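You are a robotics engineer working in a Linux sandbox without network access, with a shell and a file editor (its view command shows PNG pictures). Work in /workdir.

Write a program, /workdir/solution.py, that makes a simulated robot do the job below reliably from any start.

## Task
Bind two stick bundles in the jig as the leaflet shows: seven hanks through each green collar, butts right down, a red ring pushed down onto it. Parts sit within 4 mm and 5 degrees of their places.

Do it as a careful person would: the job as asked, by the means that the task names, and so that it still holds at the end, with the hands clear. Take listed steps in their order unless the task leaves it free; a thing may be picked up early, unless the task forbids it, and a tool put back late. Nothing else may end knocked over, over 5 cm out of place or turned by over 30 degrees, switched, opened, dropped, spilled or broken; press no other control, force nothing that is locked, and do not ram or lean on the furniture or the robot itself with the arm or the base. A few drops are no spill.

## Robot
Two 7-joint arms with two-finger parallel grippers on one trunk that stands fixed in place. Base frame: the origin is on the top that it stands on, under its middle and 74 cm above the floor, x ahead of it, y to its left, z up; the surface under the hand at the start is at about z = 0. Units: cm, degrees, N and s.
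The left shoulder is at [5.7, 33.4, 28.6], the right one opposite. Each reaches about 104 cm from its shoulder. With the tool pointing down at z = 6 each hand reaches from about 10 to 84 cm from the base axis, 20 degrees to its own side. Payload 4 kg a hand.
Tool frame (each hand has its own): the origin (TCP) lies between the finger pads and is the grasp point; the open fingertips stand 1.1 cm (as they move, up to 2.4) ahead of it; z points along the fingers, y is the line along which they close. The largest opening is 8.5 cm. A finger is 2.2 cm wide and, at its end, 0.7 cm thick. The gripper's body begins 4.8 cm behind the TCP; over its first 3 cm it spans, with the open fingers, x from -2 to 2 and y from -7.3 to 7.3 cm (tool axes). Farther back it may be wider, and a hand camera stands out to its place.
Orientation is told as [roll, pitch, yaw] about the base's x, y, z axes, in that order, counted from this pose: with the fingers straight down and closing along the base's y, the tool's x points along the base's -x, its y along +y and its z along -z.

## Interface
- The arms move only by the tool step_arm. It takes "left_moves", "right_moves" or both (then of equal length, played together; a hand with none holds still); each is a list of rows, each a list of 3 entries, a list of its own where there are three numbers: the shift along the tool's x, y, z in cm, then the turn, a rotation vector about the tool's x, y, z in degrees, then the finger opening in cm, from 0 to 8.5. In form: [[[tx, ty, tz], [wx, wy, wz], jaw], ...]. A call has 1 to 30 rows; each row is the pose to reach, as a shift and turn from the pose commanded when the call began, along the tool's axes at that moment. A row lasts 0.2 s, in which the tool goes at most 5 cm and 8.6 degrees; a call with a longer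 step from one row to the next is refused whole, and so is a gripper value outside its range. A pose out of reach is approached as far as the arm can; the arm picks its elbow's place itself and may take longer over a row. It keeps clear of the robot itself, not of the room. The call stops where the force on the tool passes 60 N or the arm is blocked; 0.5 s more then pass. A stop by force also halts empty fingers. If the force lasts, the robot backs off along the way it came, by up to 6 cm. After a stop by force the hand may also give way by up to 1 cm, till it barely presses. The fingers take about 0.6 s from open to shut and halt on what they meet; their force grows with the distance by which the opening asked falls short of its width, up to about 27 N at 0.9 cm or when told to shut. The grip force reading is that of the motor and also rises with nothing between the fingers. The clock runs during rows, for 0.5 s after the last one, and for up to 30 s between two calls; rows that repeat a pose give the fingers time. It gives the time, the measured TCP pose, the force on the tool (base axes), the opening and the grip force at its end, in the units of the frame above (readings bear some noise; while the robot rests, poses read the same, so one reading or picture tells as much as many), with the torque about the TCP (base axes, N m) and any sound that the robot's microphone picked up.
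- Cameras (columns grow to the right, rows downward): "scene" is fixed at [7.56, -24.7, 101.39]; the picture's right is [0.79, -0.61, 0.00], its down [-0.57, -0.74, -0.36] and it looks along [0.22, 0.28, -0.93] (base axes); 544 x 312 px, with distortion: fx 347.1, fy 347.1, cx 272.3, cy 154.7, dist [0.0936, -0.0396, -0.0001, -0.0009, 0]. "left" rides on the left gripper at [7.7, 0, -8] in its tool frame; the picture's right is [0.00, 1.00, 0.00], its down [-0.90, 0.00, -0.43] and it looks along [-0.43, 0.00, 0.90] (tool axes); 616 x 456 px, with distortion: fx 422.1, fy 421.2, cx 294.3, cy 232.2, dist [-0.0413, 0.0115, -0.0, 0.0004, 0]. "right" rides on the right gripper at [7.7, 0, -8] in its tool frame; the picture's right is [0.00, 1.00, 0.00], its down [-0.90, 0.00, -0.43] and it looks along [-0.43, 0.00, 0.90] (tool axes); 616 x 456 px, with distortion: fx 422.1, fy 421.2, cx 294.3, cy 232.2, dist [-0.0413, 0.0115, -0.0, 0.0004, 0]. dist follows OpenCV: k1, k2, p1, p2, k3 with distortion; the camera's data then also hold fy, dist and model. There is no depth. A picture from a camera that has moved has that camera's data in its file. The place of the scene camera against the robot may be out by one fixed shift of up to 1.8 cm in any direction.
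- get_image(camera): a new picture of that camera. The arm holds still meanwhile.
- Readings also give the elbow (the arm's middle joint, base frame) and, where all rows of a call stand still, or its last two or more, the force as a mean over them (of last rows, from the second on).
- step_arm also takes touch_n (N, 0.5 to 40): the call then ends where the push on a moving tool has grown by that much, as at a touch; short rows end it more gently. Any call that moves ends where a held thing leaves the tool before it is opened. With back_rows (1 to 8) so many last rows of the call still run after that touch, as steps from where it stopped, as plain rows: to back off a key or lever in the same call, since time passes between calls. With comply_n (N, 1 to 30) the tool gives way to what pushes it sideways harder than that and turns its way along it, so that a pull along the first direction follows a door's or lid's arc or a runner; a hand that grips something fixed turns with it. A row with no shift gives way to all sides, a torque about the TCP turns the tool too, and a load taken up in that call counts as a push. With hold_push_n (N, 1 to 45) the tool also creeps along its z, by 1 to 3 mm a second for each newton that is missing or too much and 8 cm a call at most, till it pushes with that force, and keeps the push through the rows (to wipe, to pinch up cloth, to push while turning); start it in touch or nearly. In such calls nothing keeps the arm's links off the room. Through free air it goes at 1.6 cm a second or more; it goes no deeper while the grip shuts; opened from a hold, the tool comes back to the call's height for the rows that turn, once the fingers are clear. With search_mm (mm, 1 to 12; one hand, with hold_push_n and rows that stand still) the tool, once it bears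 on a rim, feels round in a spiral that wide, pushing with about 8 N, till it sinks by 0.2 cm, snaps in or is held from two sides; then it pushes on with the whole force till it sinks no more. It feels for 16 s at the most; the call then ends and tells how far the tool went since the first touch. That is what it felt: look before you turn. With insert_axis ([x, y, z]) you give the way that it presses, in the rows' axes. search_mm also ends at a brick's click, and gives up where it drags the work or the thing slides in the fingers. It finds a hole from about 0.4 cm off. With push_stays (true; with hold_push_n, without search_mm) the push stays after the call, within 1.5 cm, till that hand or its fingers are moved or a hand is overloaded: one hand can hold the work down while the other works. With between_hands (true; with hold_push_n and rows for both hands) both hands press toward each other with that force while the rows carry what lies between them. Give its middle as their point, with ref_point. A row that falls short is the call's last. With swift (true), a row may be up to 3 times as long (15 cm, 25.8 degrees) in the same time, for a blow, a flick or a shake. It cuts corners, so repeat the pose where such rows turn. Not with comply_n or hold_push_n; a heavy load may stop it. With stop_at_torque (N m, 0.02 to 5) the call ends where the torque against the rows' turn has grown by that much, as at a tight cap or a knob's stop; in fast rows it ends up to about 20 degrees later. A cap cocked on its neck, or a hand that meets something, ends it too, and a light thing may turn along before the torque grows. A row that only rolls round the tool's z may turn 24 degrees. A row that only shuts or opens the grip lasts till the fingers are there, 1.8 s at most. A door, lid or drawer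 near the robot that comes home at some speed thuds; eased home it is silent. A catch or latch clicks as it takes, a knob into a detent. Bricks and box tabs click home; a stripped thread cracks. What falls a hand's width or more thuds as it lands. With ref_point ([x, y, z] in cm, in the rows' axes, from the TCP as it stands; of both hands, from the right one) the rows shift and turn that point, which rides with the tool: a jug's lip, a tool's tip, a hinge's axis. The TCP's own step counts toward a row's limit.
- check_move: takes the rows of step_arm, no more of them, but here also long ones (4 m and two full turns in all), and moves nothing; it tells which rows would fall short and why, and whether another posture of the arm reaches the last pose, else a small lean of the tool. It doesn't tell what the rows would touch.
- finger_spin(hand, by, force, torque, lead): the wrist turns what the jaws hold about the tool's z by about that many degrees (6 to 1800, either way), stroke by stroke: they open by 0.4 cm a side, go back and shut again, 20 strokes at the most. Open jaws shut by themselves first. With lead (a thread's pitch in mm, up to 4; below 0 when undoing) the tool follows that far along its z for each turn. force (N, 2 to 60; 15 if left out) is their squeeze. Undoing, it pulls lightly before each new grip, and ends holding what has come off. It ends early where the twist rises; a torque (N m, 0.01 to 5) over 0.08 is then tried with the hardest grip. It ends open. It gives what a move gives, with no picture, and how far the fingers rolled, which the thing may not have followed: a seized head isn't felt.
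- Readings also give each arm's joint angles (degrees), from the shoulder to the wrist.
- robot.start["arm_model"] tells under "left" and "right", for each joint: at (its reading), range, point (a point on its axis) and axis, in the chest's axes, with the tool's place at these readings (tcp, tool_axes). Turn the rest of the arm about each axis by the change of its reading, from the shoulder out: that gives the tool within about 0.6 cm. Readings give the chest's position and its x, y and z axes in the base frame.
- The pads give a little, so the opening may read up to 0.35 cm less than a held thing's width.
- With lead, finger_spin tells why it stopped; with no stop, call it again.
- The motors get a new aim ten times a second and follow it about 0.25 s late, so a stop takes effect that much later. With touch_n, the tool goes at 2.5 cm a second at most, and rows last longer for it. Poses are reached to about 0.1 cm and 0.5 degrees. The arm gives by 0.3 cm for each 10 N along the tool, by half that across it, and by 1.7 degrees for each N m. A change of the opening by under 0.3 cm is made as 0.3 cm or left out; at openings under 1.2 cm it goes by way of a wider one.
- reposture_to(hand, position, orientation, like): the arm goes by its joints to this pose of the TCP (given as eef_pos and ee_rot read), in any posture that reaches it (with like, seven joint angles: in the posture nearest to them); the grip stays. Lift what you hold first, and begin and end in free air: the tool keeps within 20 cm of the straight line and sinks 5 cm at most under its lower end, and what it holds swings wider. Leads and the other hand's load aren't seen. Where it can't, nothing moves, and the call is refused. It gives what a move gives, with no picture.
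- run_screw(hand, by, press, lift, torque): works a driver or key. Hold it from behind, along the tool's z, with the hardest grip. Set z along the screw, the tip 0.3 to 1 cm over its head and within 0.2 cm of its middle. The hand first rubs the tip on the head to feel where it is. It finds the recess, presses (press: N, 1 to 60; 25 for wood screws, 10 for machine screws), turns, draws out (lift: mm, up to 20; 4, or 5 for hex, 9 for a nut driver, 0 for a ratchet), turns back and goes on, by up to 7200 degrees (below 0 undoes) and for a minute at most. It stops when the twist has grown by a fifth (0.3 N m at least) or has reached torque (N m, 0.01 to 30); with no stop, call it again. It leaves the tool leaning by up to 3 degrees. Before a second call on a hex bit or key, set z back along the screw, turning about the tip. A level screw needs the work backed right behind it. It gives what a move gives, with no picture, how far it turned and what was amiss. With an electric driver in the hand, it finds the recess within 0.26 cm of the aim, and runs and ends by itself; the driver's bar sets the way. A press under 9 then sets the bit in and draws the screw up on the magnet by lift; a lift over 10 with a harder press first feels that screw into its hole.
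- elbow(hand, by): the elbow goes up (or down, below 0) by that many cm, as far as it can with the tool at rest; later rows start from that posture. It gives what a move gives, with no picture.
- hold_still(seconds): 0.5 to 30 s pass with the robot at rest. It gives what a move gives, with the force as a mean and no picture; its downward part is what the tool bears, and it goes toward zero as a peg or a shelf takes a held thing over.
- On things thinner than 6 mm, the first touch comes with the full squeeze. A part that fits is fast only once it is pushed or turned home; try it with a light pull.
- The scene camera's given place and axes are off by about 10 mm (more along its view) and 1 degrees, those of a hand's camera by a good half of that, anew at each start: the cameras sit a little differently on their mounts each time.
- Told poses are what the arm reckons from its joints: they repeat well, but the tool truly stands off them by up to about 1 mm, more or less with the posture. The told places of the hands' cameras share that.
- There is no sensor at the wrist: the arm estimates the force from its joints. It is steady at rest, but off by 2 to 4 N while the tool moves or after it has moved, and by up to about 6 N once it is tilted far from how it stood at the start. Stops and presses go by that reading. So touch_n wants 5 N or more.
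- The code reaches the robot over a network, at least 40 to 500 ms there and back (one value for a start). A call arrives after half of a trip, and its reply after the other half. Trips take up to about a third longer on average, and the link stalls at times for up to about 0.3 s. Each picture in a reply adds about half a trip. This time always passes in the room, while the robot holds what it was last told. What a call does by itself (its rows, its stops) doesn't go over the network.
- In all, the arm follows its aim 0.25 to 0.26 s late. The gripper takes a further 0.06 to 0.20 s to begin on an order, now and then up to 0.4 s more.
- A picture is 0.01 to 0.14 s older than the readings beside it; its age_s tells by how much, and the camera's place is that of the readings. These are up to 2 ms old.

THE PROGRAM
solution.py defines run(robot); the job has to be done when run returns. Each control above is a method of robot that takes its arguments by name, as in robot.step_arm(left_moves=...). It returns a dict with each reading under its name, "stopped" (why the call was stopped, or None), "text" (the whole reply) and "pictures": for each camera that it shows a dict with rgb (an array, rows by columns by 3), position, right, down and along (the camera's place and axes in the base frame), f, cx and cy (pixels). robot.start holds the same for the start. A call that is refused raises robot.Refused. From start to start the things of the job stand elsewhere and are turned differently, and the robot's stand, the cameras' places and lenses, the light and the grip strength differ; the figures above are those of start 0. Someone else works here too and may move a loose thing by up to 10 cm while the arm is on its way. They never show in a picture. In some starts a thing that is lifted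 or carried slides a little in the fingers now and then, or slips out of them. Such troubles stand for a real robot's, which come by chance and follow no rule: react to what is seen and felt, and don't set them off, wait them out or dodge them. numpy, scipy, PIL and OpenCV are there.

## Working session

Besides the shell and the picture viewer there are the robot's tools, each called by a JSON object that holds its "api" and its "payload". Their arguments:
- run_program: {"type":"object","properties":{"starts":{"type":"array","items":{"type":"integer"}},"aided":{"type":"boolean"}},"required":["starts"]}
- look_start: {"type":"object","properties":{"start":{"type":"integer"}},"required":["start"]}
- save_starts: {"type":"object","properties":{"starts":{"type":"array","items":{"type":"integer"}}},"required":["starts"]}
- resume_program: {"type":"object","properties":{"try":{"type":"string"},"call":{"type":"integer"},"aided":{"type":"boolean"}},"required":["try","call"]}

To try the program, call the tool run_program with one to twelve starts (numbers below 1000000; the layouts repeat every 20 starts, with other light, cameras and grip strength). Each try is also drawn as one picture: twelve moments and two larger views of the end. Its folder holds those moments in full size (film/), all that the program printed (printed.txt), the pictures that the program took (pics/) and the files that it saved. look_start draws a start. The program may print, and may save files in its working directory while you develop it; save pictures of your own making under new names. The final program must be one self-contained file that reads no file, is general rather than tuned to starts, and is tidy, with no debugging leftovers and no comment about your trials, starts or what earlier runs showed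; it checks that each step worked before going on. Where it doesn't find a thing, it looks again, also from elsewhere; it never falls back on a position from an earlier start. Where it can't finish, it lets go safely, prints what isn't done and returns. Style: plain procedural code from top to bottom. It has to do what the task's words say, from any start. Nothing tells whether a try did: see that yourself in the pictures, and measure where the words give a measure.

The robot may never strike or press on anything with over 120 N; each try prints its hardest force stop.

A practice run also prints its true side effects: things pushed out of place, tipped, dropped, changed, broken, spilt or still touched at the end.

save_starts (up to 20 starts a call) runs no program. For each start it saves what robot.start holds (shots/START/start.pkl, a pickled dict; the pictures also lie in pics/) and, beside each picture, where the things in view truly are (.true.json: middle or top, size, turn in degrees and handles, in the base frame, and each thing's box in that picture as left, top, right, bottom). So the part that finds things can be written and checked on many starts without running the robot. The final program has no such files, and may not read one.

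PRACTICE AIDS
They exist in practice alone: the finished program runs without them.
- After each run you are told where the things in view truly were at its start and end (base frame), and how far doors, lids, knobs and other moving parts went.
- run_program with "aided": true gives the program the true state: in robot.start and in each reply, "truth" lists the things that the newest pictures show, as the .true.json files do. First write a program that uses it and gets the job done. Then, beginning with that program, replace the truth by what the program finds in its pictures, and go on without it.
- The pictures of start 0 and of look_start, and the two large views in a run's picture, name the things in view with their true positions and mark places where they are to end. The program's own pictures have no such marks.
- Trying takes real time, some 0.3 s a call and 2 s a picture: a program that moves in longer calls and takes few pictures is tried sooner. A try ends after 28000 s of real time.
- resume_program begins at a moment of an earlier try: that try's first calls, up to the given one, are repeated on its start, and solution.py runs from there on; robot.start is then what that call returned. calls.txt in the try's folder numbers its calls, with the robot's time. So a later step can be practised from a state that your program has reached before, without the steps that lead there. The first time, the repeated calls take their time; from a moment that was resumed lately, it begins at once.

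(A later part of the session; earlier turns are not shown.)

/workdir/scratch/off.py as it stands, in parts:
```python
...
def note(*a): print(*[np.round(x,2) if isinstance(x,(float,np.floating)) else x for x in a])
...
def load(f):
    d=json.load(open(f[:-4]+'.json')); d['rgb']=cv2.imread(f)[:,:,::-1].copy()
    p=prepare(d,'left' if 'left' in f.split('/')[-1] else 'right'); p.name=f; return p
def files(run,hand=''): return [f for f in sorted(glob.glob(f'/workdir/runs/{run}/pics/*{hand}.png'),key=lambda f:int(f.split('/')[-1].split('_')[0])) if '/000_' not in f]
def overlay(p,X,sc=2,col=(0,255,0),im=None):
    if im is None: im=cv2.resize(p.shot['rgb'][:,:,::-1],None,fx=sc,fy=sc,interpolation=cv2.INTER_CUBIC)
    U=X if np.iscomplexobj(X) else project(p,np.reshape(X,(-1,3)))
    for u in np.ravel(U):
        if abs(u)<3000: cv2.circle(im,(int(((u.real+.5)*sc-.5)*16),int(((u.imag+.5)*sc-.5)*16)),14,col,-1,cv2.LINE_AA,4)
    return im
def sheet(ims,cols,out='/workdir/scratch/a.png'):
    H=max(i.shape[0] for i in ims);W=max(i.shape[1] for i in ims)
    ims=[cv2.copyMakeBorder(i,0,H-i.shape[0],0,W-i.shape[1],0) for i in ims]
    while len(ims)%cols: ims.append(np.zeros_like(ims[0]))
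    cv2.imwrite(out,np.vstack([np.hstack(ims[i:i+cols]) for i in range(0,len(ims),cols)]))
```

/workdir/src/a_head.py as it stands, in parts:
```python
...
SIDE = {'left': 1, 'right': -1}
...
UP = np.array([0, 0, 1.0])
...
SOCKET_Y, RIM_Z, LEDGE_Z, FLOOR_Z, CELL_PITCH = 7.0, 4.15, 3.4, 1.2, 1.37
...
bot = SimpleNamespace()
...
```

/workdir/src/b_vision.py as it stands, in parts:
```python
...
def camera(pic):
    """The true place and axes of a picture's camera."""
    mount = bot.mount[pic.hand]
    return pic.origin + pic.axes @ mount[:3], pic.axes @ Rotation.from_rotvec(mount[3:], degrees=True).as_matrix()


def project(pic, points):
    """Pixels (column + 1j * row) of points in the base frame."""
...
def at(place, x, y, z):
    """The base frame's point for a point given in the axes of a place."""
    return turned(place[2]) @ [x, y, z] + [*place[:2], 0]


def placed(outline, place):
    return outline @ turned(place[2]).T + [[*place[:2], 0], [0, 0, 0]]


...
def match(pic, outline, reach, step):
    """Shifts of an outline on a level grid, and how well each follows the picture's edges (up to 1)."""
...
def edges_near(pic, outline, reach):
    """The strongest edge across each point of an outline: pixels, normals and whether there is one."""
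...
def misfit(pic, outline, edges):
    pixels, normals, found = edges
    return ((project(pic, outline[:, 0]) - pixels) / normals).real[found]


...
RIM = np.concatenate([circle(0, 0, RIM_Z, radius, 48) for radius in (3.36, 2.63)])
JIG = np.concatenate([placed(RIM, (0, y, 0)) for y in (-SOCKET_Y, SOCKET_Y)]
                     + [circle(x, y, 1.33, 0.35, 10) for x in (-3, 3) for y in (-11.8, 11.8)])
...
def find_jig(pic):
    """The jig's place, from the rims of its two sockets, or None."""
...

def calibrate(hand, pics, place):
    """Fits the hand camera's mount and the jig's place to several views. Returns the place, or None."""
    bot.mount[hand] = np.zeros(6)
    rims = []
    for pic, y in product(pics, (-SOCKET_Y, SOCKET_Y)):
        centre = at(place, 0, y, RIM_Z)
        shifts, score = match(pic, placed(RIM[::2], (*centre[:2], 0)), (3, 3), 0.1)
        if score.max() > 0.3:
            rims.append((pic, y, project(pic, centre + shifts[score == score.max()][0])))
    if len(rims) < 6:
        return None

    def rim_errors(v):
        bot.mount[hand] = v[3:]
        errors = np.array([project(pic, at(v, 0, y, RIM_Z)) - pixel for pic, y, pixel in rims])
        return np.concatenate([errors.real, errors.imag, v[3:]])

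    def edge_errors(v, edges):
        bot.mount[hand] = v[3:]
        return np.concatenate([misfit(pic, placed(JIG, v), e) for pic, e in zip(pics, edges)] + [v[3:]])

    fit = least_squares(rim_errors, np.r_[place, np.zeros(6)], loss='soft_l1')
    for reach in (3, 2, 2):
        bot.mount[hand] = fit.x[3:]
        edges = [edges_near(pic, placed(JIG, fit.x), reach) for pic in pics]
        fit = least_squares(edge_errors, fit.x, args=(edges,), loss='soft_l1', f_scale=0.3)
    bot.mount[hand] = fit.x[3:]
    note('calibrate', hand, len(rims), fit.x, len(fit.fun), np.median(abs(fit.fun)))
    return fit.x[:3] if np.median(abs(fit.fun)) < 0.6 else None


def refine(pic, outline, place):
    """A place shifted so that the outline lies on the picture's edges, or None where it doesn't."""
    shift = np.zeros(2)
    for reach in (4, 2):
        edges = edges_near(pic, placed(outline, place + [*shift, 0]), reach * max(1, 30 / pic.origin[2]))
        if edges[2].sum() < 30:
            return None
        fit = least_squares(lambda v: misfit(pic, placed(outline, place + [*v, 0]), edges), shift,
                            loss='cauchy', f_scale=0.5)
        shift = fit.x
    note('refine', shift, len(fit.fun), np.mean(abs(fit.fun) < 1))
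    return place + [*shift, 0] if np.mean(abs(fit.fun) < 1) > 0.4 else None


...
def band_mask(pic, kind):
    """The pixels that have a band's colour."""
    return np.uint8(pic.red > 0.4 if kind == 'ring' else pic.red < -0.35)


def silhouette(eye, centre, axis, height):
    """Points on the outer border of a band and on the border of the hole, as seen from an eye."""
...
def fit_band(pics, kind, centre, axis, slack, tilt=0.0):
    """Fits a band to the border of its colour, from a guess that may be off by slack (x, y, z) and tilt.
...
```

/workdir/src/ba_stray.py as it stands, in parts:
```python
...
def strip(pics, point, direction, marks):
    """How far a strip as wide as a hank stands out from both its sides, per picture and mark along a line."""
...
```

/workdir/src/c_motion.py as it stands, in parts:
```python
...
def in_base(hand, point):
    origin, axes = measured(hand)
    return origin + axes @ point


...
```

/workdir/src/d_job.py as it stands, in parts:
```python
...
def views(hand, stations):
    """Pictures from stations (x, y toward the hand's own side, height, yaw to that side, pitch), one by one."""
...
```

{"api": "run_program", "payload": {"starts": [116,117,118], "aided": true}}

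```text
start 116: the program ran to its end; ended at 481 s after 317 calls; force stops 0; side effects: none; picture: runs/016_start116/film.png
truly, at the start (base frame, cm): palm stick hank middle [42.6, 24.5, 13.3], turned -90.0 degrees; palm stick hank middle [42.6, 19.5, 13.3], turned -90.0 degrees; palm stick hank middle [42.6, 14.5, 13.3], turned -90.0 degrees; palm stick hank middle [42.6, 9.5, 13.3], turned -90.0 degrees; palm stick hank middle [37.6, 22.0, 13.3], turned -90.0 degrees; palm stick hank middle [37.6, 17.0, 13.3], turned -90.0 degrees; palm stick hank middle [37.6, 12.0, 13.3], turned -90.0 degrees; green raffia collar middle [25.9, 8.9, 1.4], turned -56.0 degrees; red raffia ring middle [20.2, 19.3, 0.8], turned -44.0 degrees; palm stick hank middle [42.6, -27.5, 13.3], turned -90.0 degrees; palm stick hank middle [42.6, -32.5, 13.3], turned -90.0 degrees; palm stick hank middle [42.6, -37.5, 13.3], turned -90.0 degrees; palm stick hank middle [42.6, -42.5, 13.3], turned -90.0 degrees; palm stick hank middle [37.6, -30.0, 13.3], turned -90.0 degrees; palm stick hank middle [37.6, -35.0, 13.3], turned -90.0 degrees; palm stick hank middle [37.6, -40.0, 13.3], turned -90.0 degrees
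truly, at the end (base frame, cm): palm stick hank middle [42.6, 24.5, 13.3], turned -90.0 degrees; palm stick hank middle [42.6, 19.5, 13.3], turned -90.0 degrees; palm stick hank middle [42.6, 14.5, 13.3], turned -90.0 degrees; palm stick hank middle [42.6, 9.5, 13.3], turned -90.0 degrees; palm stick hank middle [37.6, 22.0, 13.3], turned -90.0 degrees; palm stick hank middle [37.6, 17.0, 13.3], turned -90.0 degrees; palm stick hank middle [37.6, 12.0, 13.3], turned -90.0 degrees; green raffia collar middle [25.9, 8.9, 1.4], turned -56.0 degrees; red raffia ring middle [20.2, 19.3, 0.8], turned -44.0 degrees; palm stick hank middle [42.6, -27.5, 13.3], turned -90.0 degrees; palm stick hank middle [42.6, -32.5, 13.3], turned -90.0 degrees; palm stick hank middle [42.6, -37.5, 13.3], turned -90.0 degrees; palm stick hank middle [42.6, -42.5, 13.3], turned -90.0 degrees; palm stick hank middle [37.6, -30.0, 13.3], turned -90.0 degrees; palm stick hank middle [37.6, -35.0, 13.3], turned -90.0 degrees; palm stick hank middle [37.6, -40.0, 13.3], turned -90.0 degrees
Not done: the collar is no longer where it was

start 117: the program ran to its end; ended at 439 s after 250 calls; force stops 0; side effects: bind hank8 is still touched; picture: runs/016_start117/film.png
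truly, at the start (base frame, cm): palm stick hank middle [42.6, 44.5, 13.3], turned -90.0 degrees; palm stick hank middle [42.6, 39.5, 13.3], turned -90.0 degrees; palm stick hank middle [42.6, 34.5, 13.3], turned -90.0 degrees; palm stick hank middle [42.6, 29.5, 13.3], turned -90.0 degrees; palm stick hank middle [37.6, 42.0, 13.3], turned -90.0 degrees; palm stick hank middle [37.6, 37.0, 13.3], turned -90.0 degrees; palm stick hank middle [37.6, 32.0, 13.3], turned -90.0 degrees; green raffia collar middle [23.4, 9.0, 1.4], turned -109.0 degrees; red raffia ring middle [25.4, 28.6, 0.8], turned -130.0 degrees; palm stick hank middle [42.6, -7.5, 13.3], turned -90.0 degrees; palm stick hank middle [42.6, -12.5, 13.3], turned -90.0 degrees; palm stick hank middle [42.6, -17.5, 13.3], turned -90.0 degrees; palm stick hank middle [42.6, -22.5, 13.3], turned -90.0 degrees; palm stick hank middle [37.6, -10.0, 13.3], turned -90.0 degrees; palm stick hank middle [37.6, -15.0, 13.3], turned -90.0 degrees; palm stick hank middle [37.6, -20.0, 13.3], turned -90.0 degrees
truly, at the end (base frame, cm): palm stick hank middle [42.6, 44.5, 13.3], turned -90.0 degrees; palm stick hank middle [42.6, 39.5, 13.3], turned -90.0 degrees; palm stick hank middle [42.6, 34.5, 13.3], turned -90.0 degrees; palm stick hank middle [34.4, 18.0, 13.7], turned -120.0 degrees; palm stick hank middle [37.6, 42.0, 13.3], turned -90.0 degrees; palm stick hank middle [37.6, 37.0, 13.3], turned -90.0 degrees; palm stick hank middle [37.6, 32.0, 13.3], turned -90.0 degrees; green raffia collar middle [34.4, 18.0, 4.8], turned -113.0 degrees; palm stick hank middle [22.4, 17.0, 41.6], turned -17.0 degrees; palm stick hank middle [42.6, -12.5, 13.3], turned -90.0 degrees; palm stick hank middle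 [42.6, -17.5, 13.3], turned -90.0 degrees; palm stick hank middle [42.6, -22.5, 13.3], turned -90.0 degrees; palm stick hank middle [37.6, -10.0, 13.3], turned -90.0 degrees; palm stick hank middle [37.6, -15.0, 13.3], turned -90.0 degrees; palm stick hank middle [37.6, -20.0, 13.3], turned -90.0 degrees; green raffia collar middle [34.5, 3.9, 4.8], turned -32.0 degrees
ay), **until)
              ~~~~~~~~~~~~~~~~~~^^^^^^^^^^^^^^^^^^^^^^^^^^^^^^^^
  File "solution.py", line 1402, in call
    r = f(**k); self.n += 1
           ~~~~~~~~~~~~^^
Refused: row 1 steps farther than a row can; nothing moved

start 118: the program ran to its end; ended at 3 s after 3 calls; force stops 0; side effects: none; picture: runs/016_start118/film.png
truly, at the start (base frame, cm): palm stick hank middle [42.6, 44.5, 13.3], turned -90.0 degrees; palm stick hank middle [42.6, 39.5, 13.3], turned -90.0 degrees; palm stick hank middle [42.6, 34.5, 13.3], turned -90.0 degrees; palm stick hank middle [42.6, 29.5, 13.3], turned -90.0 degrees; palm stick hank middle [37.6, 42.0, 13.3], turned -90.0 degrees; palm stick hank middle [37.6, 37.0, 13.3], turned -90.0 degrees; palm stick hank middle [37.6, 32.0, 13.3], turned -90.0 degrees; green raffia collar middle [23.3, 23.9, 1.4], turned 73.0 degrees; red raffia ring middle [27.1, 32.2, 0.8], turned 15.0 degrees; palm stick hank middle [42.6, -7.5, 13.3], turned -90.0 degrees; palm stick hank middle [42.6, -12.5, 13.3], turned -90.0 degrees; palm stick hank middle [42.6, -17.5, 13.3], turned -90.0 degrees; palm stick hank middle [42.6, -22.5, 13.3], turned -90.0 degrees; palm stick hank middle [37.6, -10.0, 13.3], turned -90.0 degrees; palm stick hank middle [37.6, -15.0, 13.3], turned -90.0 degrees; palm stick hank middle [37.6, -20.0,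 13.3], turned -90.0 degrees
truly, at the end (base frame, cm): palm stick hank middle [42.6, 44.5, 13.3], turned -90.0 degrees; palm stick hank middle [42.6, 39.5, 13.3], turned -90.0 degrees; palm stick hank middle [42.6, 34.5, 13.3], turned -90.0 degrees; palm stick hank middle [42.6, 29.5, 13.3], turned -90.0 degrees; palm stick hank middle [37.6, 42.0, 13.3], turned -90.0 degrees; palm stick hank middle [37.6, 37.0, 13.3], turned -90.0 degrees; palm stick hank middle [37.6, 32.0, 13.3], turned -90.0 degrees; green raffia collar middle [23.3, 23.9, 1.4], turned 73.0 degrees; red raffia ring middle [27.1, 32.2, 0.8], turned 15.0 degrees; palm stick hank middle [42.6, -7.5, 13.3], turned -90.0 degrees; palm stick hank middle [42.6, -12.5, 13.3], turned -90.0 degrees; palm stick hank middle [42.6, -17.5, 13.3], turned -90.0 degrees; palm stick hank middle [42.6, -22.5, 13.3], turned -90.0 degrees; palm stick hank middle [37.6, -10.0, 13.3], turned -90.0 degrees; palm stick hank middle [37.6, -15.0, 13.3], turned -90.0 degrees; palm stick hank middle [37.6, -20.0, 13.3], turned -90.0 degrees
Traceback (most recent call last):
  File "solution.py", line 1433, in run
    real_run(Spy(robot))
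    ~~~~~~~~^^^^^^^^^^^^
  File "solution.py", line 1355, in run
    move(hand, lifted(bot.aim[hand], 44))
    ~~~~^^^^^^^^^^^^^^^^^^^^^^^^^^^^^^^^^
  File "solution.py", line 581, in move
    raise Mishap('the arm did not reach its pose')
<run_path>.Mishap: the arm did not reach its pose
```

```bash
cd /workdir; cat runs/016_start118/log.txt | head -4 | cut -c1-260; echo; grep -v '^ *#' runs/016_start116/log.txt | grep -E 'band|pick|way|MISH|level' | head -12| cut -c1-220; echo; grep -A200 'test drop' runs/016_start117/log.txt | grep -v 'pic ' | cut -c1-240 | tail -52 | grep -v '^  File\|^    [ ~a-z]*[(~]' 
```

```text
       #1 step left t1.2 [47.84, 54.16, 44.03] [0.1, 0.0, 0.0] F[-0.7, -0.2, -1.8] w8.52 q[  -5   25   43   54  -18  106 -140] e[24 35 66]  
       #2 step right t2.5 [45.23, 7.7, 43.23] [0.4, -0.3, 0.0] F[-0.7, -1.6, -1.9] w8.52 q[ 46  42   2  20  -2 117 134] e[ 26 -13  60]  
       #3 step right t3.3 [45.21, 7.7, 43.26] [0.2, -0.2, 0.0] F[-0.2, -1.1, -0.4] w8.52 q[ 46  43   2  19  -2 118 134] e[ 26 -13  60]  
Traceback (most recent call last):

  79.4 band collar [ 17.51 -19.24   2.  ] 5 [ 17.38 -19.37   1.46] [0. 0. 1.] 0.91
  79.4 band collar [25.85  9.02  1.  ] 4 [25.79  8.97  1.57] [0. 0. 1.] 0.95
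  79.4 band ring [ 18.74 -29.54   1.  ] 4 [ 18.63 -29.77   0.8 ] [0. 0. 1.] 0.92
  79.4 band ring [20.25 19.33  1.  ] 2 [20.11 19.44  0.78] [0. 0. 1.] 0.94
  79.4 level (array([60.37, 10.69, 13.37]), array([0., 0., 1.]), np.float64(0.14333920187793428)) tilted (array([60.34, 11.2 , 12.81]), array([ 0.55, -0.81,  0.19]), np.float64(0.1875))
  79.4 band ring [59.39 10.51 12.  ] 2 [60.37 10.69 13.37] [0. 0. 1.] 0.14
  79.4 way right 168 4 12.0 [ 17.38 -18.77   3.67 -90.   -30.     0.  ] 2.24
  92.0 pick collar [ 17.38 -19.37   1.4 ] [0. 0. 1.] [-0.08 -0.05  0.  ] 0.76
  97.2 way right 41 4 17.4 [ 34.41 -15.34   7.07 -90.   -30.     0.  ] 2.35
  99.8 MISHAP seat_collar right the collar could not be made out in the fingers
 135.9 band collar [ 17.24 -19.46   1.5 ] 5 [ 17.24 -19.39   1.45] [0. 0. 1.] 0.93
 135.9 band collar [25.8   9.02  1.5 ] 4 [25.8   8.96  1.58] [0. 0. 1.] 0.95

 397.1 band collar [34.66  4.27  4.  ] 5 [34.47  4.04  4.8 ] [0. 0. 1.] 0.81
 397.1 level (array([34.44, 18.14,  5.2 ]), array([0., 0., 1.]), np.float64(0.6027777777777779)) tilted (array([34.45, 18.1 ,  4.82]), array([0.04, 0.23, 0.97]), np.float64(0.6799342105263158))
 397.1 band collar [34.91 19.59  2.  ] 5 [34.44 18.14  5.2 ] [0. 0. 1.] 0.6
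 397.1 band ring [ 22.69 -12.77   1.  ] 5 [ 22.6  -12.9    0.84] [0. 0. 1.] 0.87
 397.1 band ring [25.32 28.39  1.5 ] 3 [25.3  28.75  0.9 ] [0. 0. 1.] 0.91
       #240 step left t415.1 [37.0, -9.91, 43.92] [-0.1, 18.0, 90.2] F[0.8, -1.5, 0.3] w8.51 q[ 20  27 -51  59  13  86  26] e[24 27 66]  
       #241 repo left t420.0 [38.01, 42.04, 44.02] [0.0, 0.2, 90.0] F[0.3, -0.7, -0.8] w8.51 q[-20   3  -4  79   0  98 106] e[ 8 34 71]  
 420.0 ends 0.05 2.39 1.49
 420.0 EVENT found [29.1  30.9   0.77] [-0.1  -1.    0.01]
 420.0 way left 92 4 7.64 [ 26.97   8.64   2.8   84.53 -14.22   0.  ] 5.47
       #243 step left t421.8 [38.05, 42.02, 44.0] [0.0, 0.1, 90.0] F[0.3, -0.7, -0.8] w3.04 q[-20   3  -4  79   0  98 106] e[ 8 34 71]  
       #244 step left t426.2 [26.81, 7.43, 7.59] [0.0, -14.3, 84.6] F[-0.1, -0.4, -0.5] w3.04 q[ 38  36 -30 116  32  50   6] e[26 19 63]  
       #245 step left t429.4 [27.03, 8.67, 2.71] [-0.1, -14.3, 84.6] F[-0.3, -1.5, 1.2] w3.04 q[ 40  41 -25 119  38  42   2] e[28 16 60]  
       #246 step left t430.6 [27.03, 8.67, 2.73] [-0.1, -14.3, 84.6] F[-0.2, -1.7, 1.4] w1.16 q[ 40  41 -25 119  38  42   2] e[28 16 60]  
       #247 step left t432.3 [26.99, 8.7, 8.83] [-0.1, -14.2, 84.6] F[-0.2, 0.1, -0.2] w1.16 q[ 36  34 -30 117  31  51   8] e[25 20 64]  
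       #248 step left t438.0 [28.13, 10.42, 42.37] [0.1, -24.0, 127.1] F[2.8, -6.3, -2.0] w1.32 q[ 58  18  15  69   0 117  11] e[13 22 69]  
       #249 step left t438.8 [28.16, 10.54, 42.25] [0.4, -24.3, 128.1] F[0.9, -4.4, -1.9] w1.25 q[ 55  18  12  69   0 118   9] e[14 23 69]  
Traceback (most recent call last):
Refused: row 1 steps farther than a row can; nothing moved
```

```bash
cd /workdir; grep -E 'pick|way|MISH|held|pic ' runs/016_start116/log.txt | awk '/pic /{n++; p=n; next} {print p, $0}' | cut -c1-150 | head -20; python3 - <<'E'
exec(open('/workdir/scratch/off.py').read())
fs=[f for f in files('016_start116') if 'scene' not in f]
sheet([cv2.imread(fs[i]) for i in (21,22,28,len(fs)-1)],2)
E
```

```text
21   79.4 way right 168 4 12.0 [ 17.38 -18.77   3.67 -90.   -30.     0.  ] 2.24
22   92.0 pick collar [ 17.38 -19.37   1.4 ] [0. 0. 1.] [-0.08 -0.05  0.  ] 0.76
22   97.2 way right 41 4 17.4 [ 34.41 -15.34   7.07 -90.   -30.     0.  ] 2.35
23   99.8 held collar [ 0.66 -0.18  2.08] 0.55 0.38
23   99.8 MISHAP seat_collar right the collar could not be made out in the fingers
28  135.9 way right 168 4 12.0 [ 17.24 -18.79   3.67 -90.   -30.     0.  ] 2.24
29  148.2 pick collar [ 17.24 -19.39   1.4 ] [0. 0. 1.] [-0.07 -0.06  0.  ] 0.79
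29  153.3 way right 41 4 17.4 [ 34.41 -15.34   7.07 -90.   -30.     0.  ] 2.35
30  156.0 held collar [ 0.62 -0.11  2.17] 0.59 0.71
36  189.8 way left 295 4 12.4 [26.22  8.38  3.4  90.    0.    0.  ] 1.51
37  202.7 pick collar [26.22  8.38  1.4 ] [0. 0. 1.] [-0.59  1.43  0.  ] 0.21
37  202.7 MISHAP seat_collar left the collar is no longer where it was
42  226.6 way left 295 4 12.4 [26.25  8.42  3.4  90.    0.    0.  ] 1.51
43  244.8 pick collar [26.25  8.42  1.4 ] [0. 0. 1.] [-0.64  1.42  0.  ] 0.17
43  244.8 MISHAP seat_collar left the collar is no longer where it was
48  269.0 way left 295 4 12.4 [26.23  8.4   3.4  90.    0.    0.  ] 1.51
49  287.1 pick collar [26.23  8.4   1.4 ] [0. 0. 1.] [-0.65  1.42  0.  ] 0.16
49  287.1 MISHAP seat_collar left the collar is no longer where it was
54  311.3 way left 295 4 12.4 [26.22  8.39  3.4  90.    0.    0.  ] 1.51
55  330.1 pick collar [26.22  8.39  1.4 ] [0. 0. 1.] [-0.63  1.43  0.  ] 0.2
```

View /workdir/scratch/a.png

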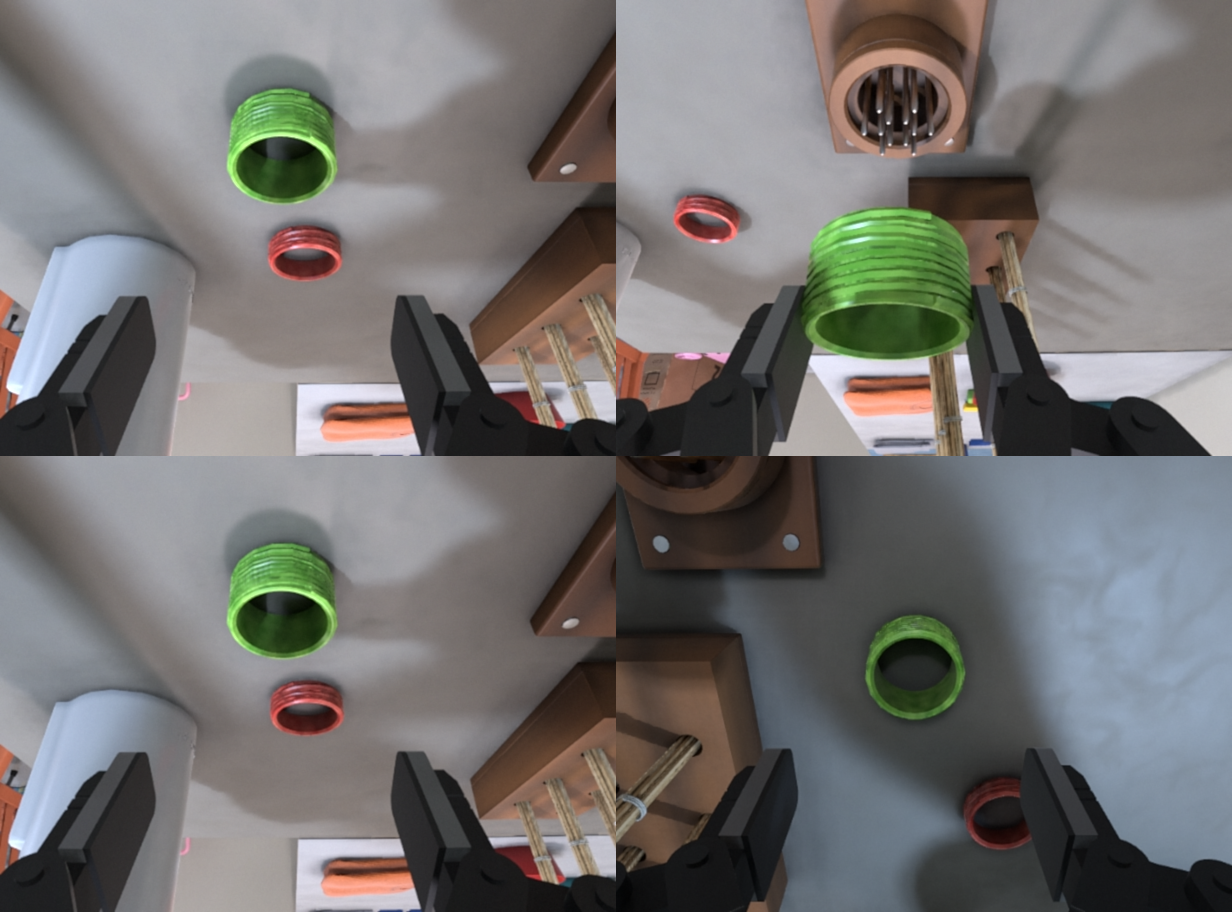

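```bash
cd /workdir; grep calib runs/016_start116/log.txt; python3 - <<'E'
import pickle
exec(open('/workdir/scratch/off.py').read())
fs=[f for f in files('016_start116') if 'scene' not in f]
shots=pickle.load(open('runs/016_start116/shots.pkl','rb'))
ims=[]
for i,c,args in ((22,None,((.5,.5,.5),8)),(len(fs)-1,np.array([25.9,8.9,1.4]),((1,1,0),))):
    vars(bot).update(pickle.loads(shots[i]['state'])); bot.now=shots[i]['now']; p=load(fs[i])
    if c is None: c=in_base('right',np.array([0.66,-0.18,2.08]))
    r=fit_band([p],'collar',c,UP,*args); print(r)
    im=p.shot['rgb'][:,:,::-1].copy(); m=band_mask(p,'collar'); im[m>0]=im[m>0]//2+[120,0,120]
    im=cv2.resize(im,None,fx=2,fy=2); im=overlay(p,np.concatenate(silhouette(camera(p)[0],r[0],r[1],2.8)),im=im); ims.append(im[150:800,250:850])
sheet(ims,2)
E
```

```text
  32.0 calibrate left 11 [34.64 -8.86 -0.03  0.86  1.65 -1.03  1.59 -1.15  0.05] 1173 0.53
  62.7 calibrate right 12 [34.39 -8.94  0.18  0.48  0.13 -0.24 -0.7   0.53  0.04] 1320 0.3
(array([ 34.27, -13.24,  15.36]), array([0.01, 0.01, 1.  ]), np.float64(0.9791666666666666))
(array([25.59,  9.83,  1.4 ]), array([0., 0., 1.]), np.float64(0.13953488372093023))
```

View /workdir/scratch/a.png

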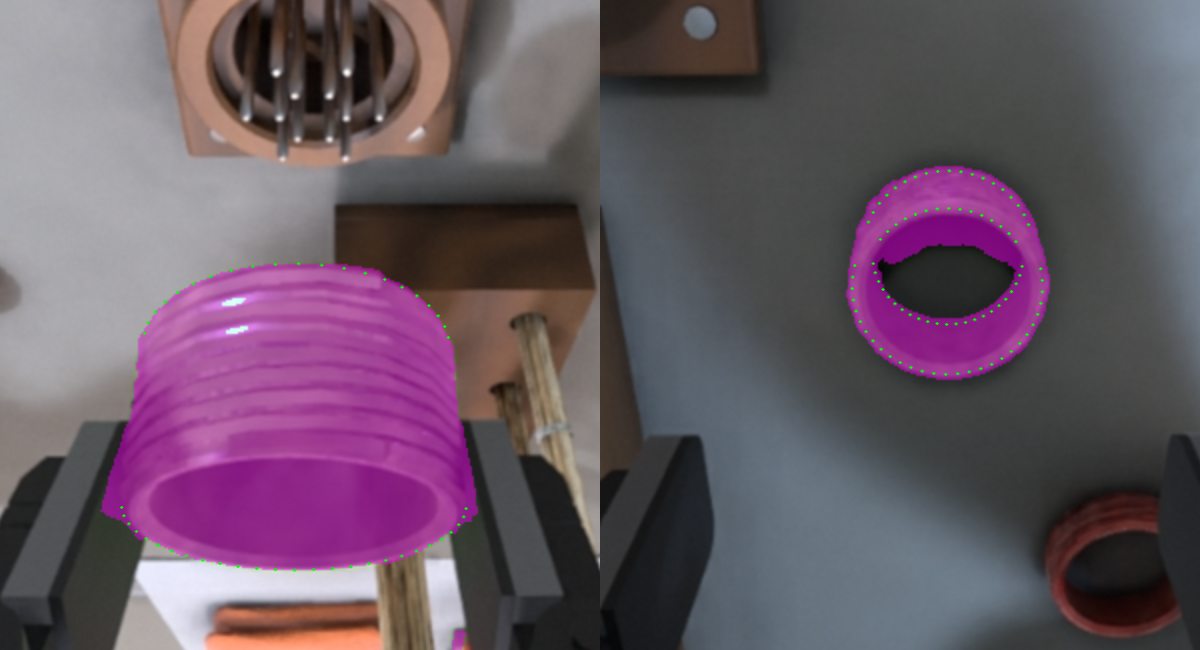

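```bash
cd /workdir; grep -h calib runs/01[3-6]*/log.txt | cut -c9-110 | awk '{print $2,$3,$(NF-1),$NF}' | tr '\n' ';'; cat > scratch/t3.py <<'E'
import pickle
exec(open('/workdir/scratch/off.py').read())
fs=[f for f in files('016_start116') if 'left' in f]
pics=[load(f) for f in fs[:7]]
place=find_jig(pics[0]); print(place); pics=pics[1:]
for pic,y in product(pics,(-7,7)):
    centre = at(place, 0, y, RIM_Z)
    shifts, score = match(pic, placed(RIM[::2], (*centre[:2], 0)), (3, 3), 0.1)
    print(y, round(score.max(),2), shifts[score==score.max()][0])
pl=calibrate('left',pics,place)
sheet([overlay(p,placed(JIG,pl)[:,0],sc=1) for p in pics],3)
E
python3 scratch/t3.py
```

```text
left 12 1296 0.3;right 12 1314 0.29;left 12 1285 0.29;right 12 1309 0.29;left 12 1310 0.29;right 12 1309 0.21;left 12 1308 0.3;right 12 1316 0.2;left 12 1310 0.2;right 12 1317 0.21;left 12 1302 0.3;right 12 1326 0.2;left 12 1303 0.3;right 12 1298 0.29;left 12 1288 0.3;right 12 1299 0.3;left 12 1241 0.23;right 12 1312 0.3;left 12 1299 0.2;right 12 1317 0.3;left 12 1312 0.21;right 12 1321 0.3;left 11 1281 0.28;right 12 1315 0.21;left 12 1314 0.3;right 12 1318 0.21;left 12 1314 0.3;right 12 1320 0.3;left 12 1310 0.29;right 12 1317 0.3;left 12 1289 0.3;right 12 1319 0.3;left 12 1295 0.3;right 12 1304 0.21;left 11 1173 0.53;right 12 1320 0.3;left 12 1280 0.3;right 12 1295 0.29;[34.64 -9.28  0.  ]
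-7 0.82 [-0.4  0.4  0. ]
7 0.83 [-0.5  0.   0. ]
-7 0.83 [0.3 0.1 0. ]
7 0.77 [ 0.3 -0.3  0. ]
-7 0.86 [-0.1  0.2  0. ]
7 0.82 [-0.2 -0.2  0. ]
-7 0.82 [0.6 0.7 0. ]
7 0.76 [0.6 0.3 0. ]
-7 0.78 [0.1 0.3 0. ]
7 0.82 [ 0.  -0.2  0. ]
-7 0.3 [0.1 0.4 0. ]
7 0.55 [ 0.5 -1.2  0. ]
calibrate left 11 [34.64 -8.86 -0.03  0.86  1.65 -1.03  1.59 -1.15  0.05] 1173 0.53
```

```bash
cd /workdir; python3 - <<'E'
s=open('src/b_vision.py').read()
a=s.index('def calibrate'); b=s.index('def refine')
s=s[:a]+'''def calibrate(hand, pics, place):
    """Fits the hand camera's mount and the jig's place to several views. Returns the place, or None."""
    def rim_errors(v, rims):
        bot.mount[hand] = v[3:]
        errors = np.array([project(pic, at(v, 0, y, RIM_Z)) - pixel for pic, y, pixel in rims])
        return np.concatenate([errors.real, errors.imag, v[3:]])

    def edge_errors(v, edges):
        bot.mount[hand] = v[3:]
        return np.concatenate([misfit(pic, placed(JIG, v), e) for pic, e in zip(pics, edges)] + [v[3:]])

    v = np.r_[place, np.zeros(6)]
    for reach, step, lowest in ((3, 0.1, 30), (0.4, 0.04, 0)):
        bot.mount[hand], rims = v[3:], []
        for pic, y in product(pics, (-SOCKET_Y, SOCKET_Y)):
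            centre = at(v, 0, y, RIM_Z)
            shifts, score = match(pic, placed(RIM[::2], (*centre[:2], 0)), (reach, reach), step)
            if score.max() > 0.4 and pic.origin[2] > lowest:
                rims.append((pic, y, project(pic, centre + shifts[score == score.max()][0])))
        if len(rims) < 6:
            return None
        v = least_squares(rim_errors, v, args=(rims,), loss='soft_l1').x
    for reach in (3, 2, 2):
        bot.mount[hand] = v[3:]
        edges = [edges_near(pic, placed(JIG, v), reach) for pic in pics]
        v = least_squares(edge_errors, v, args=(edges,), loss='soft_l1', f_scale=0.3).x
    errors = edge_errors(v, edges)
    note('calibrate', hand, len(rims), v, len(errors), np.median(abs(errors)))
    return v[:3] if np.median(abs(errors)) < 0.45 else None


'''+s[b:]
open('src/b_vision.py','w').write(s)
E
python3 scratch/t3.py | tail -1
cat > scratch/t4.py <<'E'
exec(open('/workdir/scratch/off.py').read())
for d in sorted(glob.glob('/workdir/runs/01[3-6]*'))[::2]:
    for h in SIDE:
        fs=[f for f in files(d.split('/')[-1]) if h in f][:7]
        if len(fs)<7: continue
        pics=[load(f) for f in fs]; bot.mount[h]=np.zeros(6)
        calibrate(h,pics[1:],find_jig(pics[0]))
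        print('     old',[l for l in open(d+'/log.txt') if 'calibrate '+h in l][0][17:].strip())
E
python3 scratch/t4.py | head -24
```

```text
calibrate left 12 [34.64 -8.87  0.07  0.08  0.11 -0.98 -0.58 -0.05  0.13] 1303 0.3
calibrate left 12 [29.49 -8.87 -0.06 -0.09  0.05  0.41 -0.23  0.47 -0.12] 1296 0.3
     old left 12 [29.49 -8.87 -0.06 -0.09  0.05  0.41 -0.23  0.47 -0.12] 1296 0.3
calibrate right 11 [29.45 -9.01 -0.   -0.23  0.01 -0.54  0.32 -0.02 -0.29] 1314 0.3
     old right 12 [29.45 -9.01 -0.   -0.23  0.01 -0.54  0.32 -0.02 -0.29] 1314 0.29
calibrate left 12 [34.57 -4.05  0.12 -0.05 -0.03  0.33  0.02 -0.27 -0.32] 1310 0.27
     old left 12 [34.57 -4.05  0.12 -0.05 -0.03  0.33  0.02 -0.27 -0.32] 1310 0.29
calibrate right 11 [34.5  -3.87  0.06  0.51  0.06  0.54  0.31 -0.06 -0.27] 1309 0.21
     old right 12 [34.5  -3.88  0.06  0.51  0.06  0.54  0.31 -0.06 -0.27] 1309 0.21
calibrate left 12 [24.63  0.96  0.08  0.28 -0.2  -0.05 -0.49 -0.64 -0.21] 1310 0.2
     old left 12 [24.63  0.96  0.08  0.28 -0.2  -0.05 -0.49 -0.64 -0.21] 1310 0.2
calibrate right 12 [24.53  1.05 -0.03 -0.22  0.29  0.7  -0.2  -0.11  0.53] 1317 0.21
     old right 12 [24.53  1.05 -0.03 -0.22  0.29  0.7  -0.2  -0.11  0.53] 1317 0.21
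calibrate left 11 [34.48 -9.15  0.03 -0.27  0.34  0.36  0.01 -0.08 -0.14] 1303 0.3
     old left 12 [34.48 -9.15  0.03 -0.27  0.34  0.36  0.01 -0.08 -0.14] 1303 0.3
calibrate right 11 [34.59 -9.07 -0.02 -0.21  0.67  1.08 -0.33  0.2   0.02] 1297 0.29
     old right 12 [34.59 -9.07 -0.02 -0.21  0.67  1.08 -0.33  0.19  0.02] 1298 0.29
calibrate left 12 [34.47  1.19  0.19  0.61 -0.14 -0.95 -0.97  0.13 -0.28] 1310 0.2
     old left 12 [34.47  1.18  0.2   0.58  0.03 -0.95 -0.73  0.18 -0.28] 1241 0.23
calibrate right 12 [34.39  0.98  0.03  0.09 -0.02  0.02  0.28 -0.5  -0.2 ] 1312 0.29
     old right 12 [34.39  0.98  0.03  0.09 -0.02  0.02  0.28 -0.5  -0.2 ] 1312 0.3
calibrate left 12 [29.45 -4.13  0.12  0.38 -0.04 -0.75 -0.41 -0.48 -0.2 ] 1313 0.22
     old left 12 [29.45 -4.13  0.11  0.38 -0.04 -0.75 -0.41 -0.48 -0.2 ] 1312 0.21
calibrate right 12 [29.66 -3.96 -0.19 -0.23 -0.36  0.26 -0.41  0.44 -0.23] 1321 0.3
     old right 12 [29.67 -3.96 -0.19 -0.23 -0.36  0.26 -0.41  0.44 -0.23] 1321 0.3
```

View /workdir/scratch/a.png

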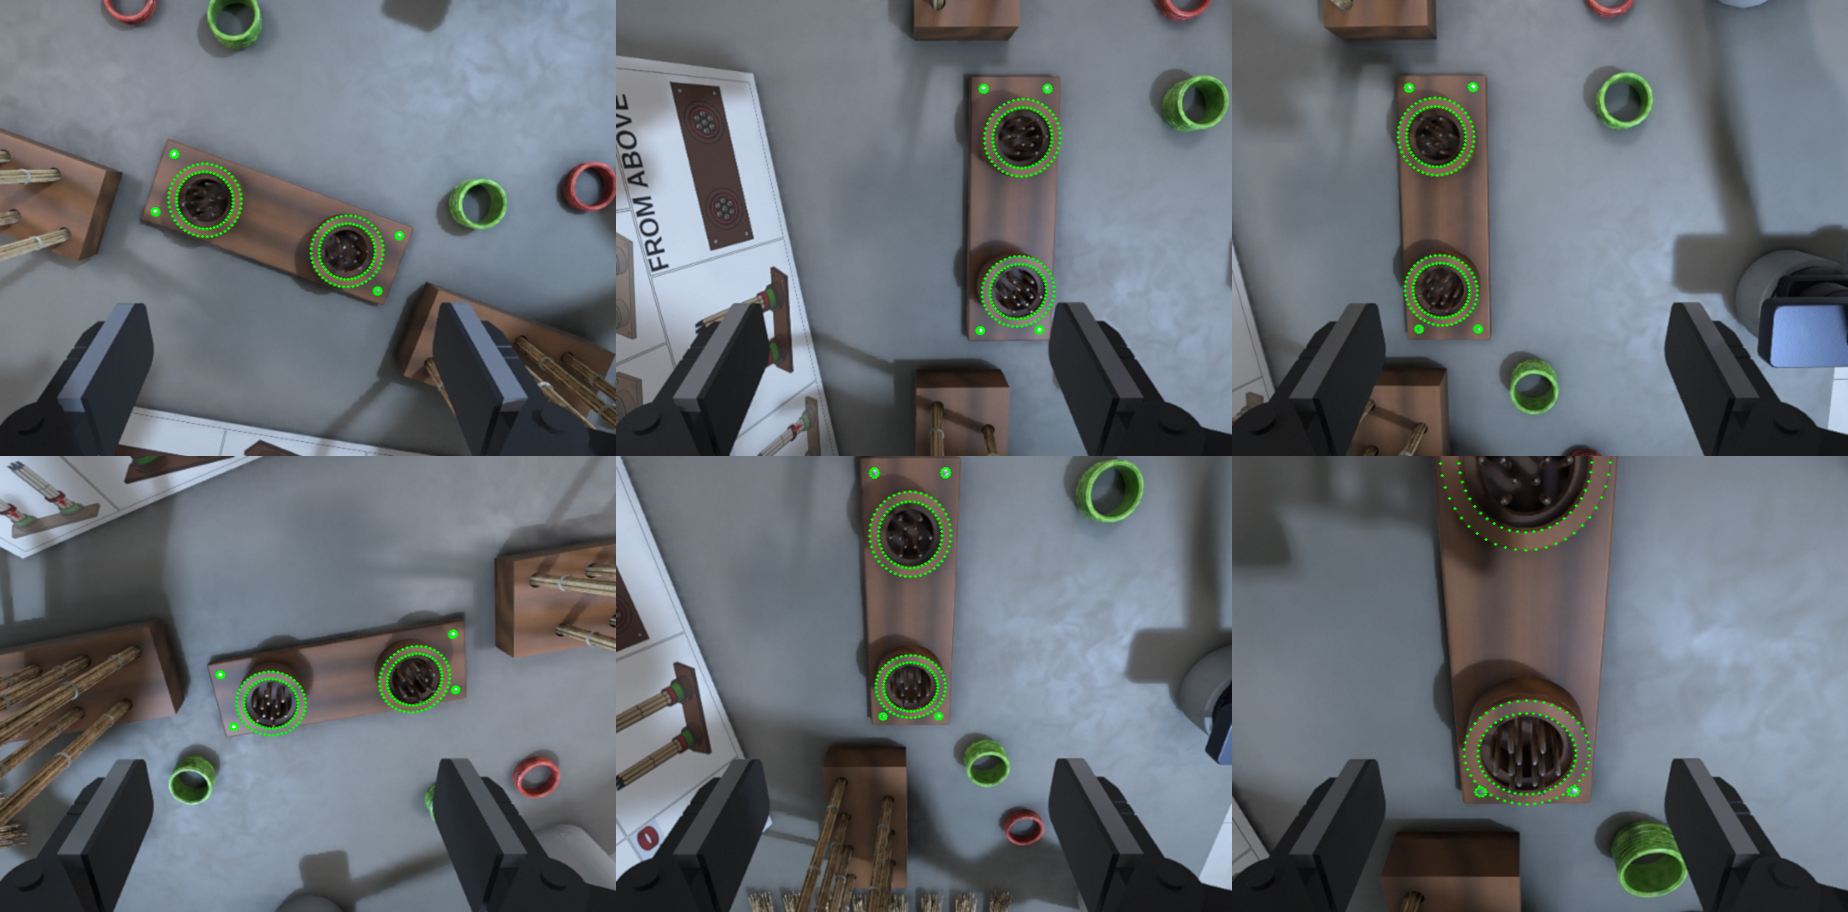

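```bash
cd /workdir; cp solution.py scratch/keep.py; cat > solution.py <<'E'
def run(robot):
    out=[]
    def go(rows):
        r=robot.step_arm(left_moves=rows); out.append(str((r['left_eef_pos'],r['left_ee_rot'],r['left_joint angles'],r['stopped'],[l for l in r['text'].split('\n') if ':' not in l or 'short' in l or 'reach' in l])))
    go([[[0,0,-3*i],[0,0,0],8.5] for i in range(1,16)])
    go([[[0,0,0],[0,0,0],8.5]])
    go([[[0,0,2],[0,0,0],8.5]])
    go([[[0,0,3*i],[0,0,0],8.5] for i in range(1,6)])
    go([[[0,0,0],[0,0,8*i],8.5] for i in range(1,20)])
    go([[[0,0,0],[0,0,-8*i],8.5] for i in range(1,3)])
    out.append(robot.check_move(left_moves=[[[0,0,-60],[0,0,0],8.5]])['text'])
    open('log.txt','w').write('\n'.join(out))
E
```

```text
(no output)
```

{"api": "run_program", "payload": {"starts": [0], "aided": true}}

```text
start 0: the program ran to its end; ended at 10 s after 7 calls; force stops 0; side effects: none; picture: runs/017_start0/film.png
truly, at the start (base frame, cm): palm stick hank middle [37.6, 24.5, 13.3], turned -90.0 degrees; palm stick hank middle [37.6, 19.5, 13.3], turned -90.0 degrees; palm stick hank middle [37.6, 14.5, 13.3], turned -90.0 degrees; palm stick hank middle [37.6, 9.5, 13.3], turned -90.0 degrees; palm stick hank middle [32.6, 22.0, 13.3], turned -90.0 degrees; palm stick hank middle [32.6, 17.0, 13.3], turned -90.0 degrees; palm stick hank middle [32.6, 12.0, 13.3], turned -90.0 degrees; green raffia collar middle [12.1, -1.6, 1.4], turned 6.0 degrees; red raffia ring middle [22.7, 25.0, 0.8], turned -13.0 degrees; palm stick hank middle [37.6, -27.5, 13.3], turned -90.0 degrees; palm stick hank middle [37.6, -32.5, 13.3], turned -90.0 degrees; palm stick hank middle [37.6, -37.5, 13.3], turned -90.0 degrees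; palm stick hank middle [37.6, -42.5, 13.3], turned -90.0 degrees; palm stick hank middle [32.6, -30.0, 13.3], turned -90.0 degrees; palm stick hank middle [32.6, -35.0, 13.3], turned -90.0 degrees; palm stick hank middle [32.6, -40.0, 13.3], turned -90.0 degrees
truly, at the end (base frame, cm): palm stick hank middle [37.6, 24.5, 13.3], turned -90.0 degrees; palm stick hank middle [37.6, 19.5, 13.3], turned -90.0 degrees; palm stick hank middle [37.6, 14.5, 13.3], turned -90.0 degrees; palm stick hank middle [37.6, 9.5, 13.3], turned -90.0 degrees; palm stick hank middle [32.6, 22.0, 13.3], turned -90.0 degrees; palm stick hank middle [32.6, 17.0, 13.3], turned -90.0 degrees; palm stick hank middle [32.6, 12.0, 13.3], turned -90.0 degrees; green raffia collar middle [12.1, -1.6, 1.4], turned 6.0 degrees; red raffia ring middle [22.7, 25.0, 0.8], turned -13.0 degrees; palm stick hank middle [37.6, -27.5, 13.3], turned -90.0 degrees; palm stick hank middle [37.6, -32.5, 13.3], turned -90.0 degrees; palm stick hank middle [37.6, -37.5, 13.3], turned -90.0 degrees; palm stick hank middle [37.6, -42.5, 13.3], turned -90.0 degrees; palm stick hank middle [32.6, -30.0, 13.3], turned -90.0 degrees; palm stick hank middle [32.6, -35.0, 13.3], turned -90.0 degrees; palm stick hank middle [32.6, -40.0, 13.3], turned -90.0 degrees
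```

```bash
cd /workdir; cat runs/017_start0/log.txt | cut -c1-500
```

```text
([40.61, 21.45, 52.89], [0.0, -0.2, 0.0], [-11.5, 16.1, -49.3, 51.1, 13.8, 117.5, 149.9], None, ['left hand out of reach, approached as far as the arm can: row 8 (row 8: joint 6 at its end (1 is at the shoulder); short by 2.5 cm and 0.0 degrees)'])
([40.61, 21.46, 52.88], [0.0, -0.2, 0.0], [-11.5, 16.1, -49.3, 51.1, 13.8, 117.5, 149.9], None, [])
([40.6, 21.39, 50.88], [0.0, -0.1, 0.0], [-14.1, 14.7, -49.4, 56.8, 12.2, 112.9, 150.4], None, [])
([40.65, 21.44, 35.84], [0.1, -0.1, 0.0], [-21.0, 11.7, -48.5, 88.1, 8.9, 84.1, 152.2], None, [])
([40.52, 21.35, 35.76], [0.4, -0.3, -78.3], [-24.5, 57.3, -122.2, 88.7, 53.9, 117.2, 175.5], None, ['left hand out of reach, approached as far as the arm can: row 11 (row 11: joint 6, 7 at its end (1 is at the shoulder); short by 0.2 cm and 10.0 degrees)'])
([40.61, 21.41, 35.81], [0.3, -0.2, -62.0], [-28.4, 52.2, -116.0, 88.3, 50.0, 111.2, 165.2], None, [])
left hand would fall short: row 1 (row 1: joint 6, 7 at its end (1 is at the shoulder); short by 51.1 cm and 0.0 degrees; no clear posture reaches the last pose from here)
```

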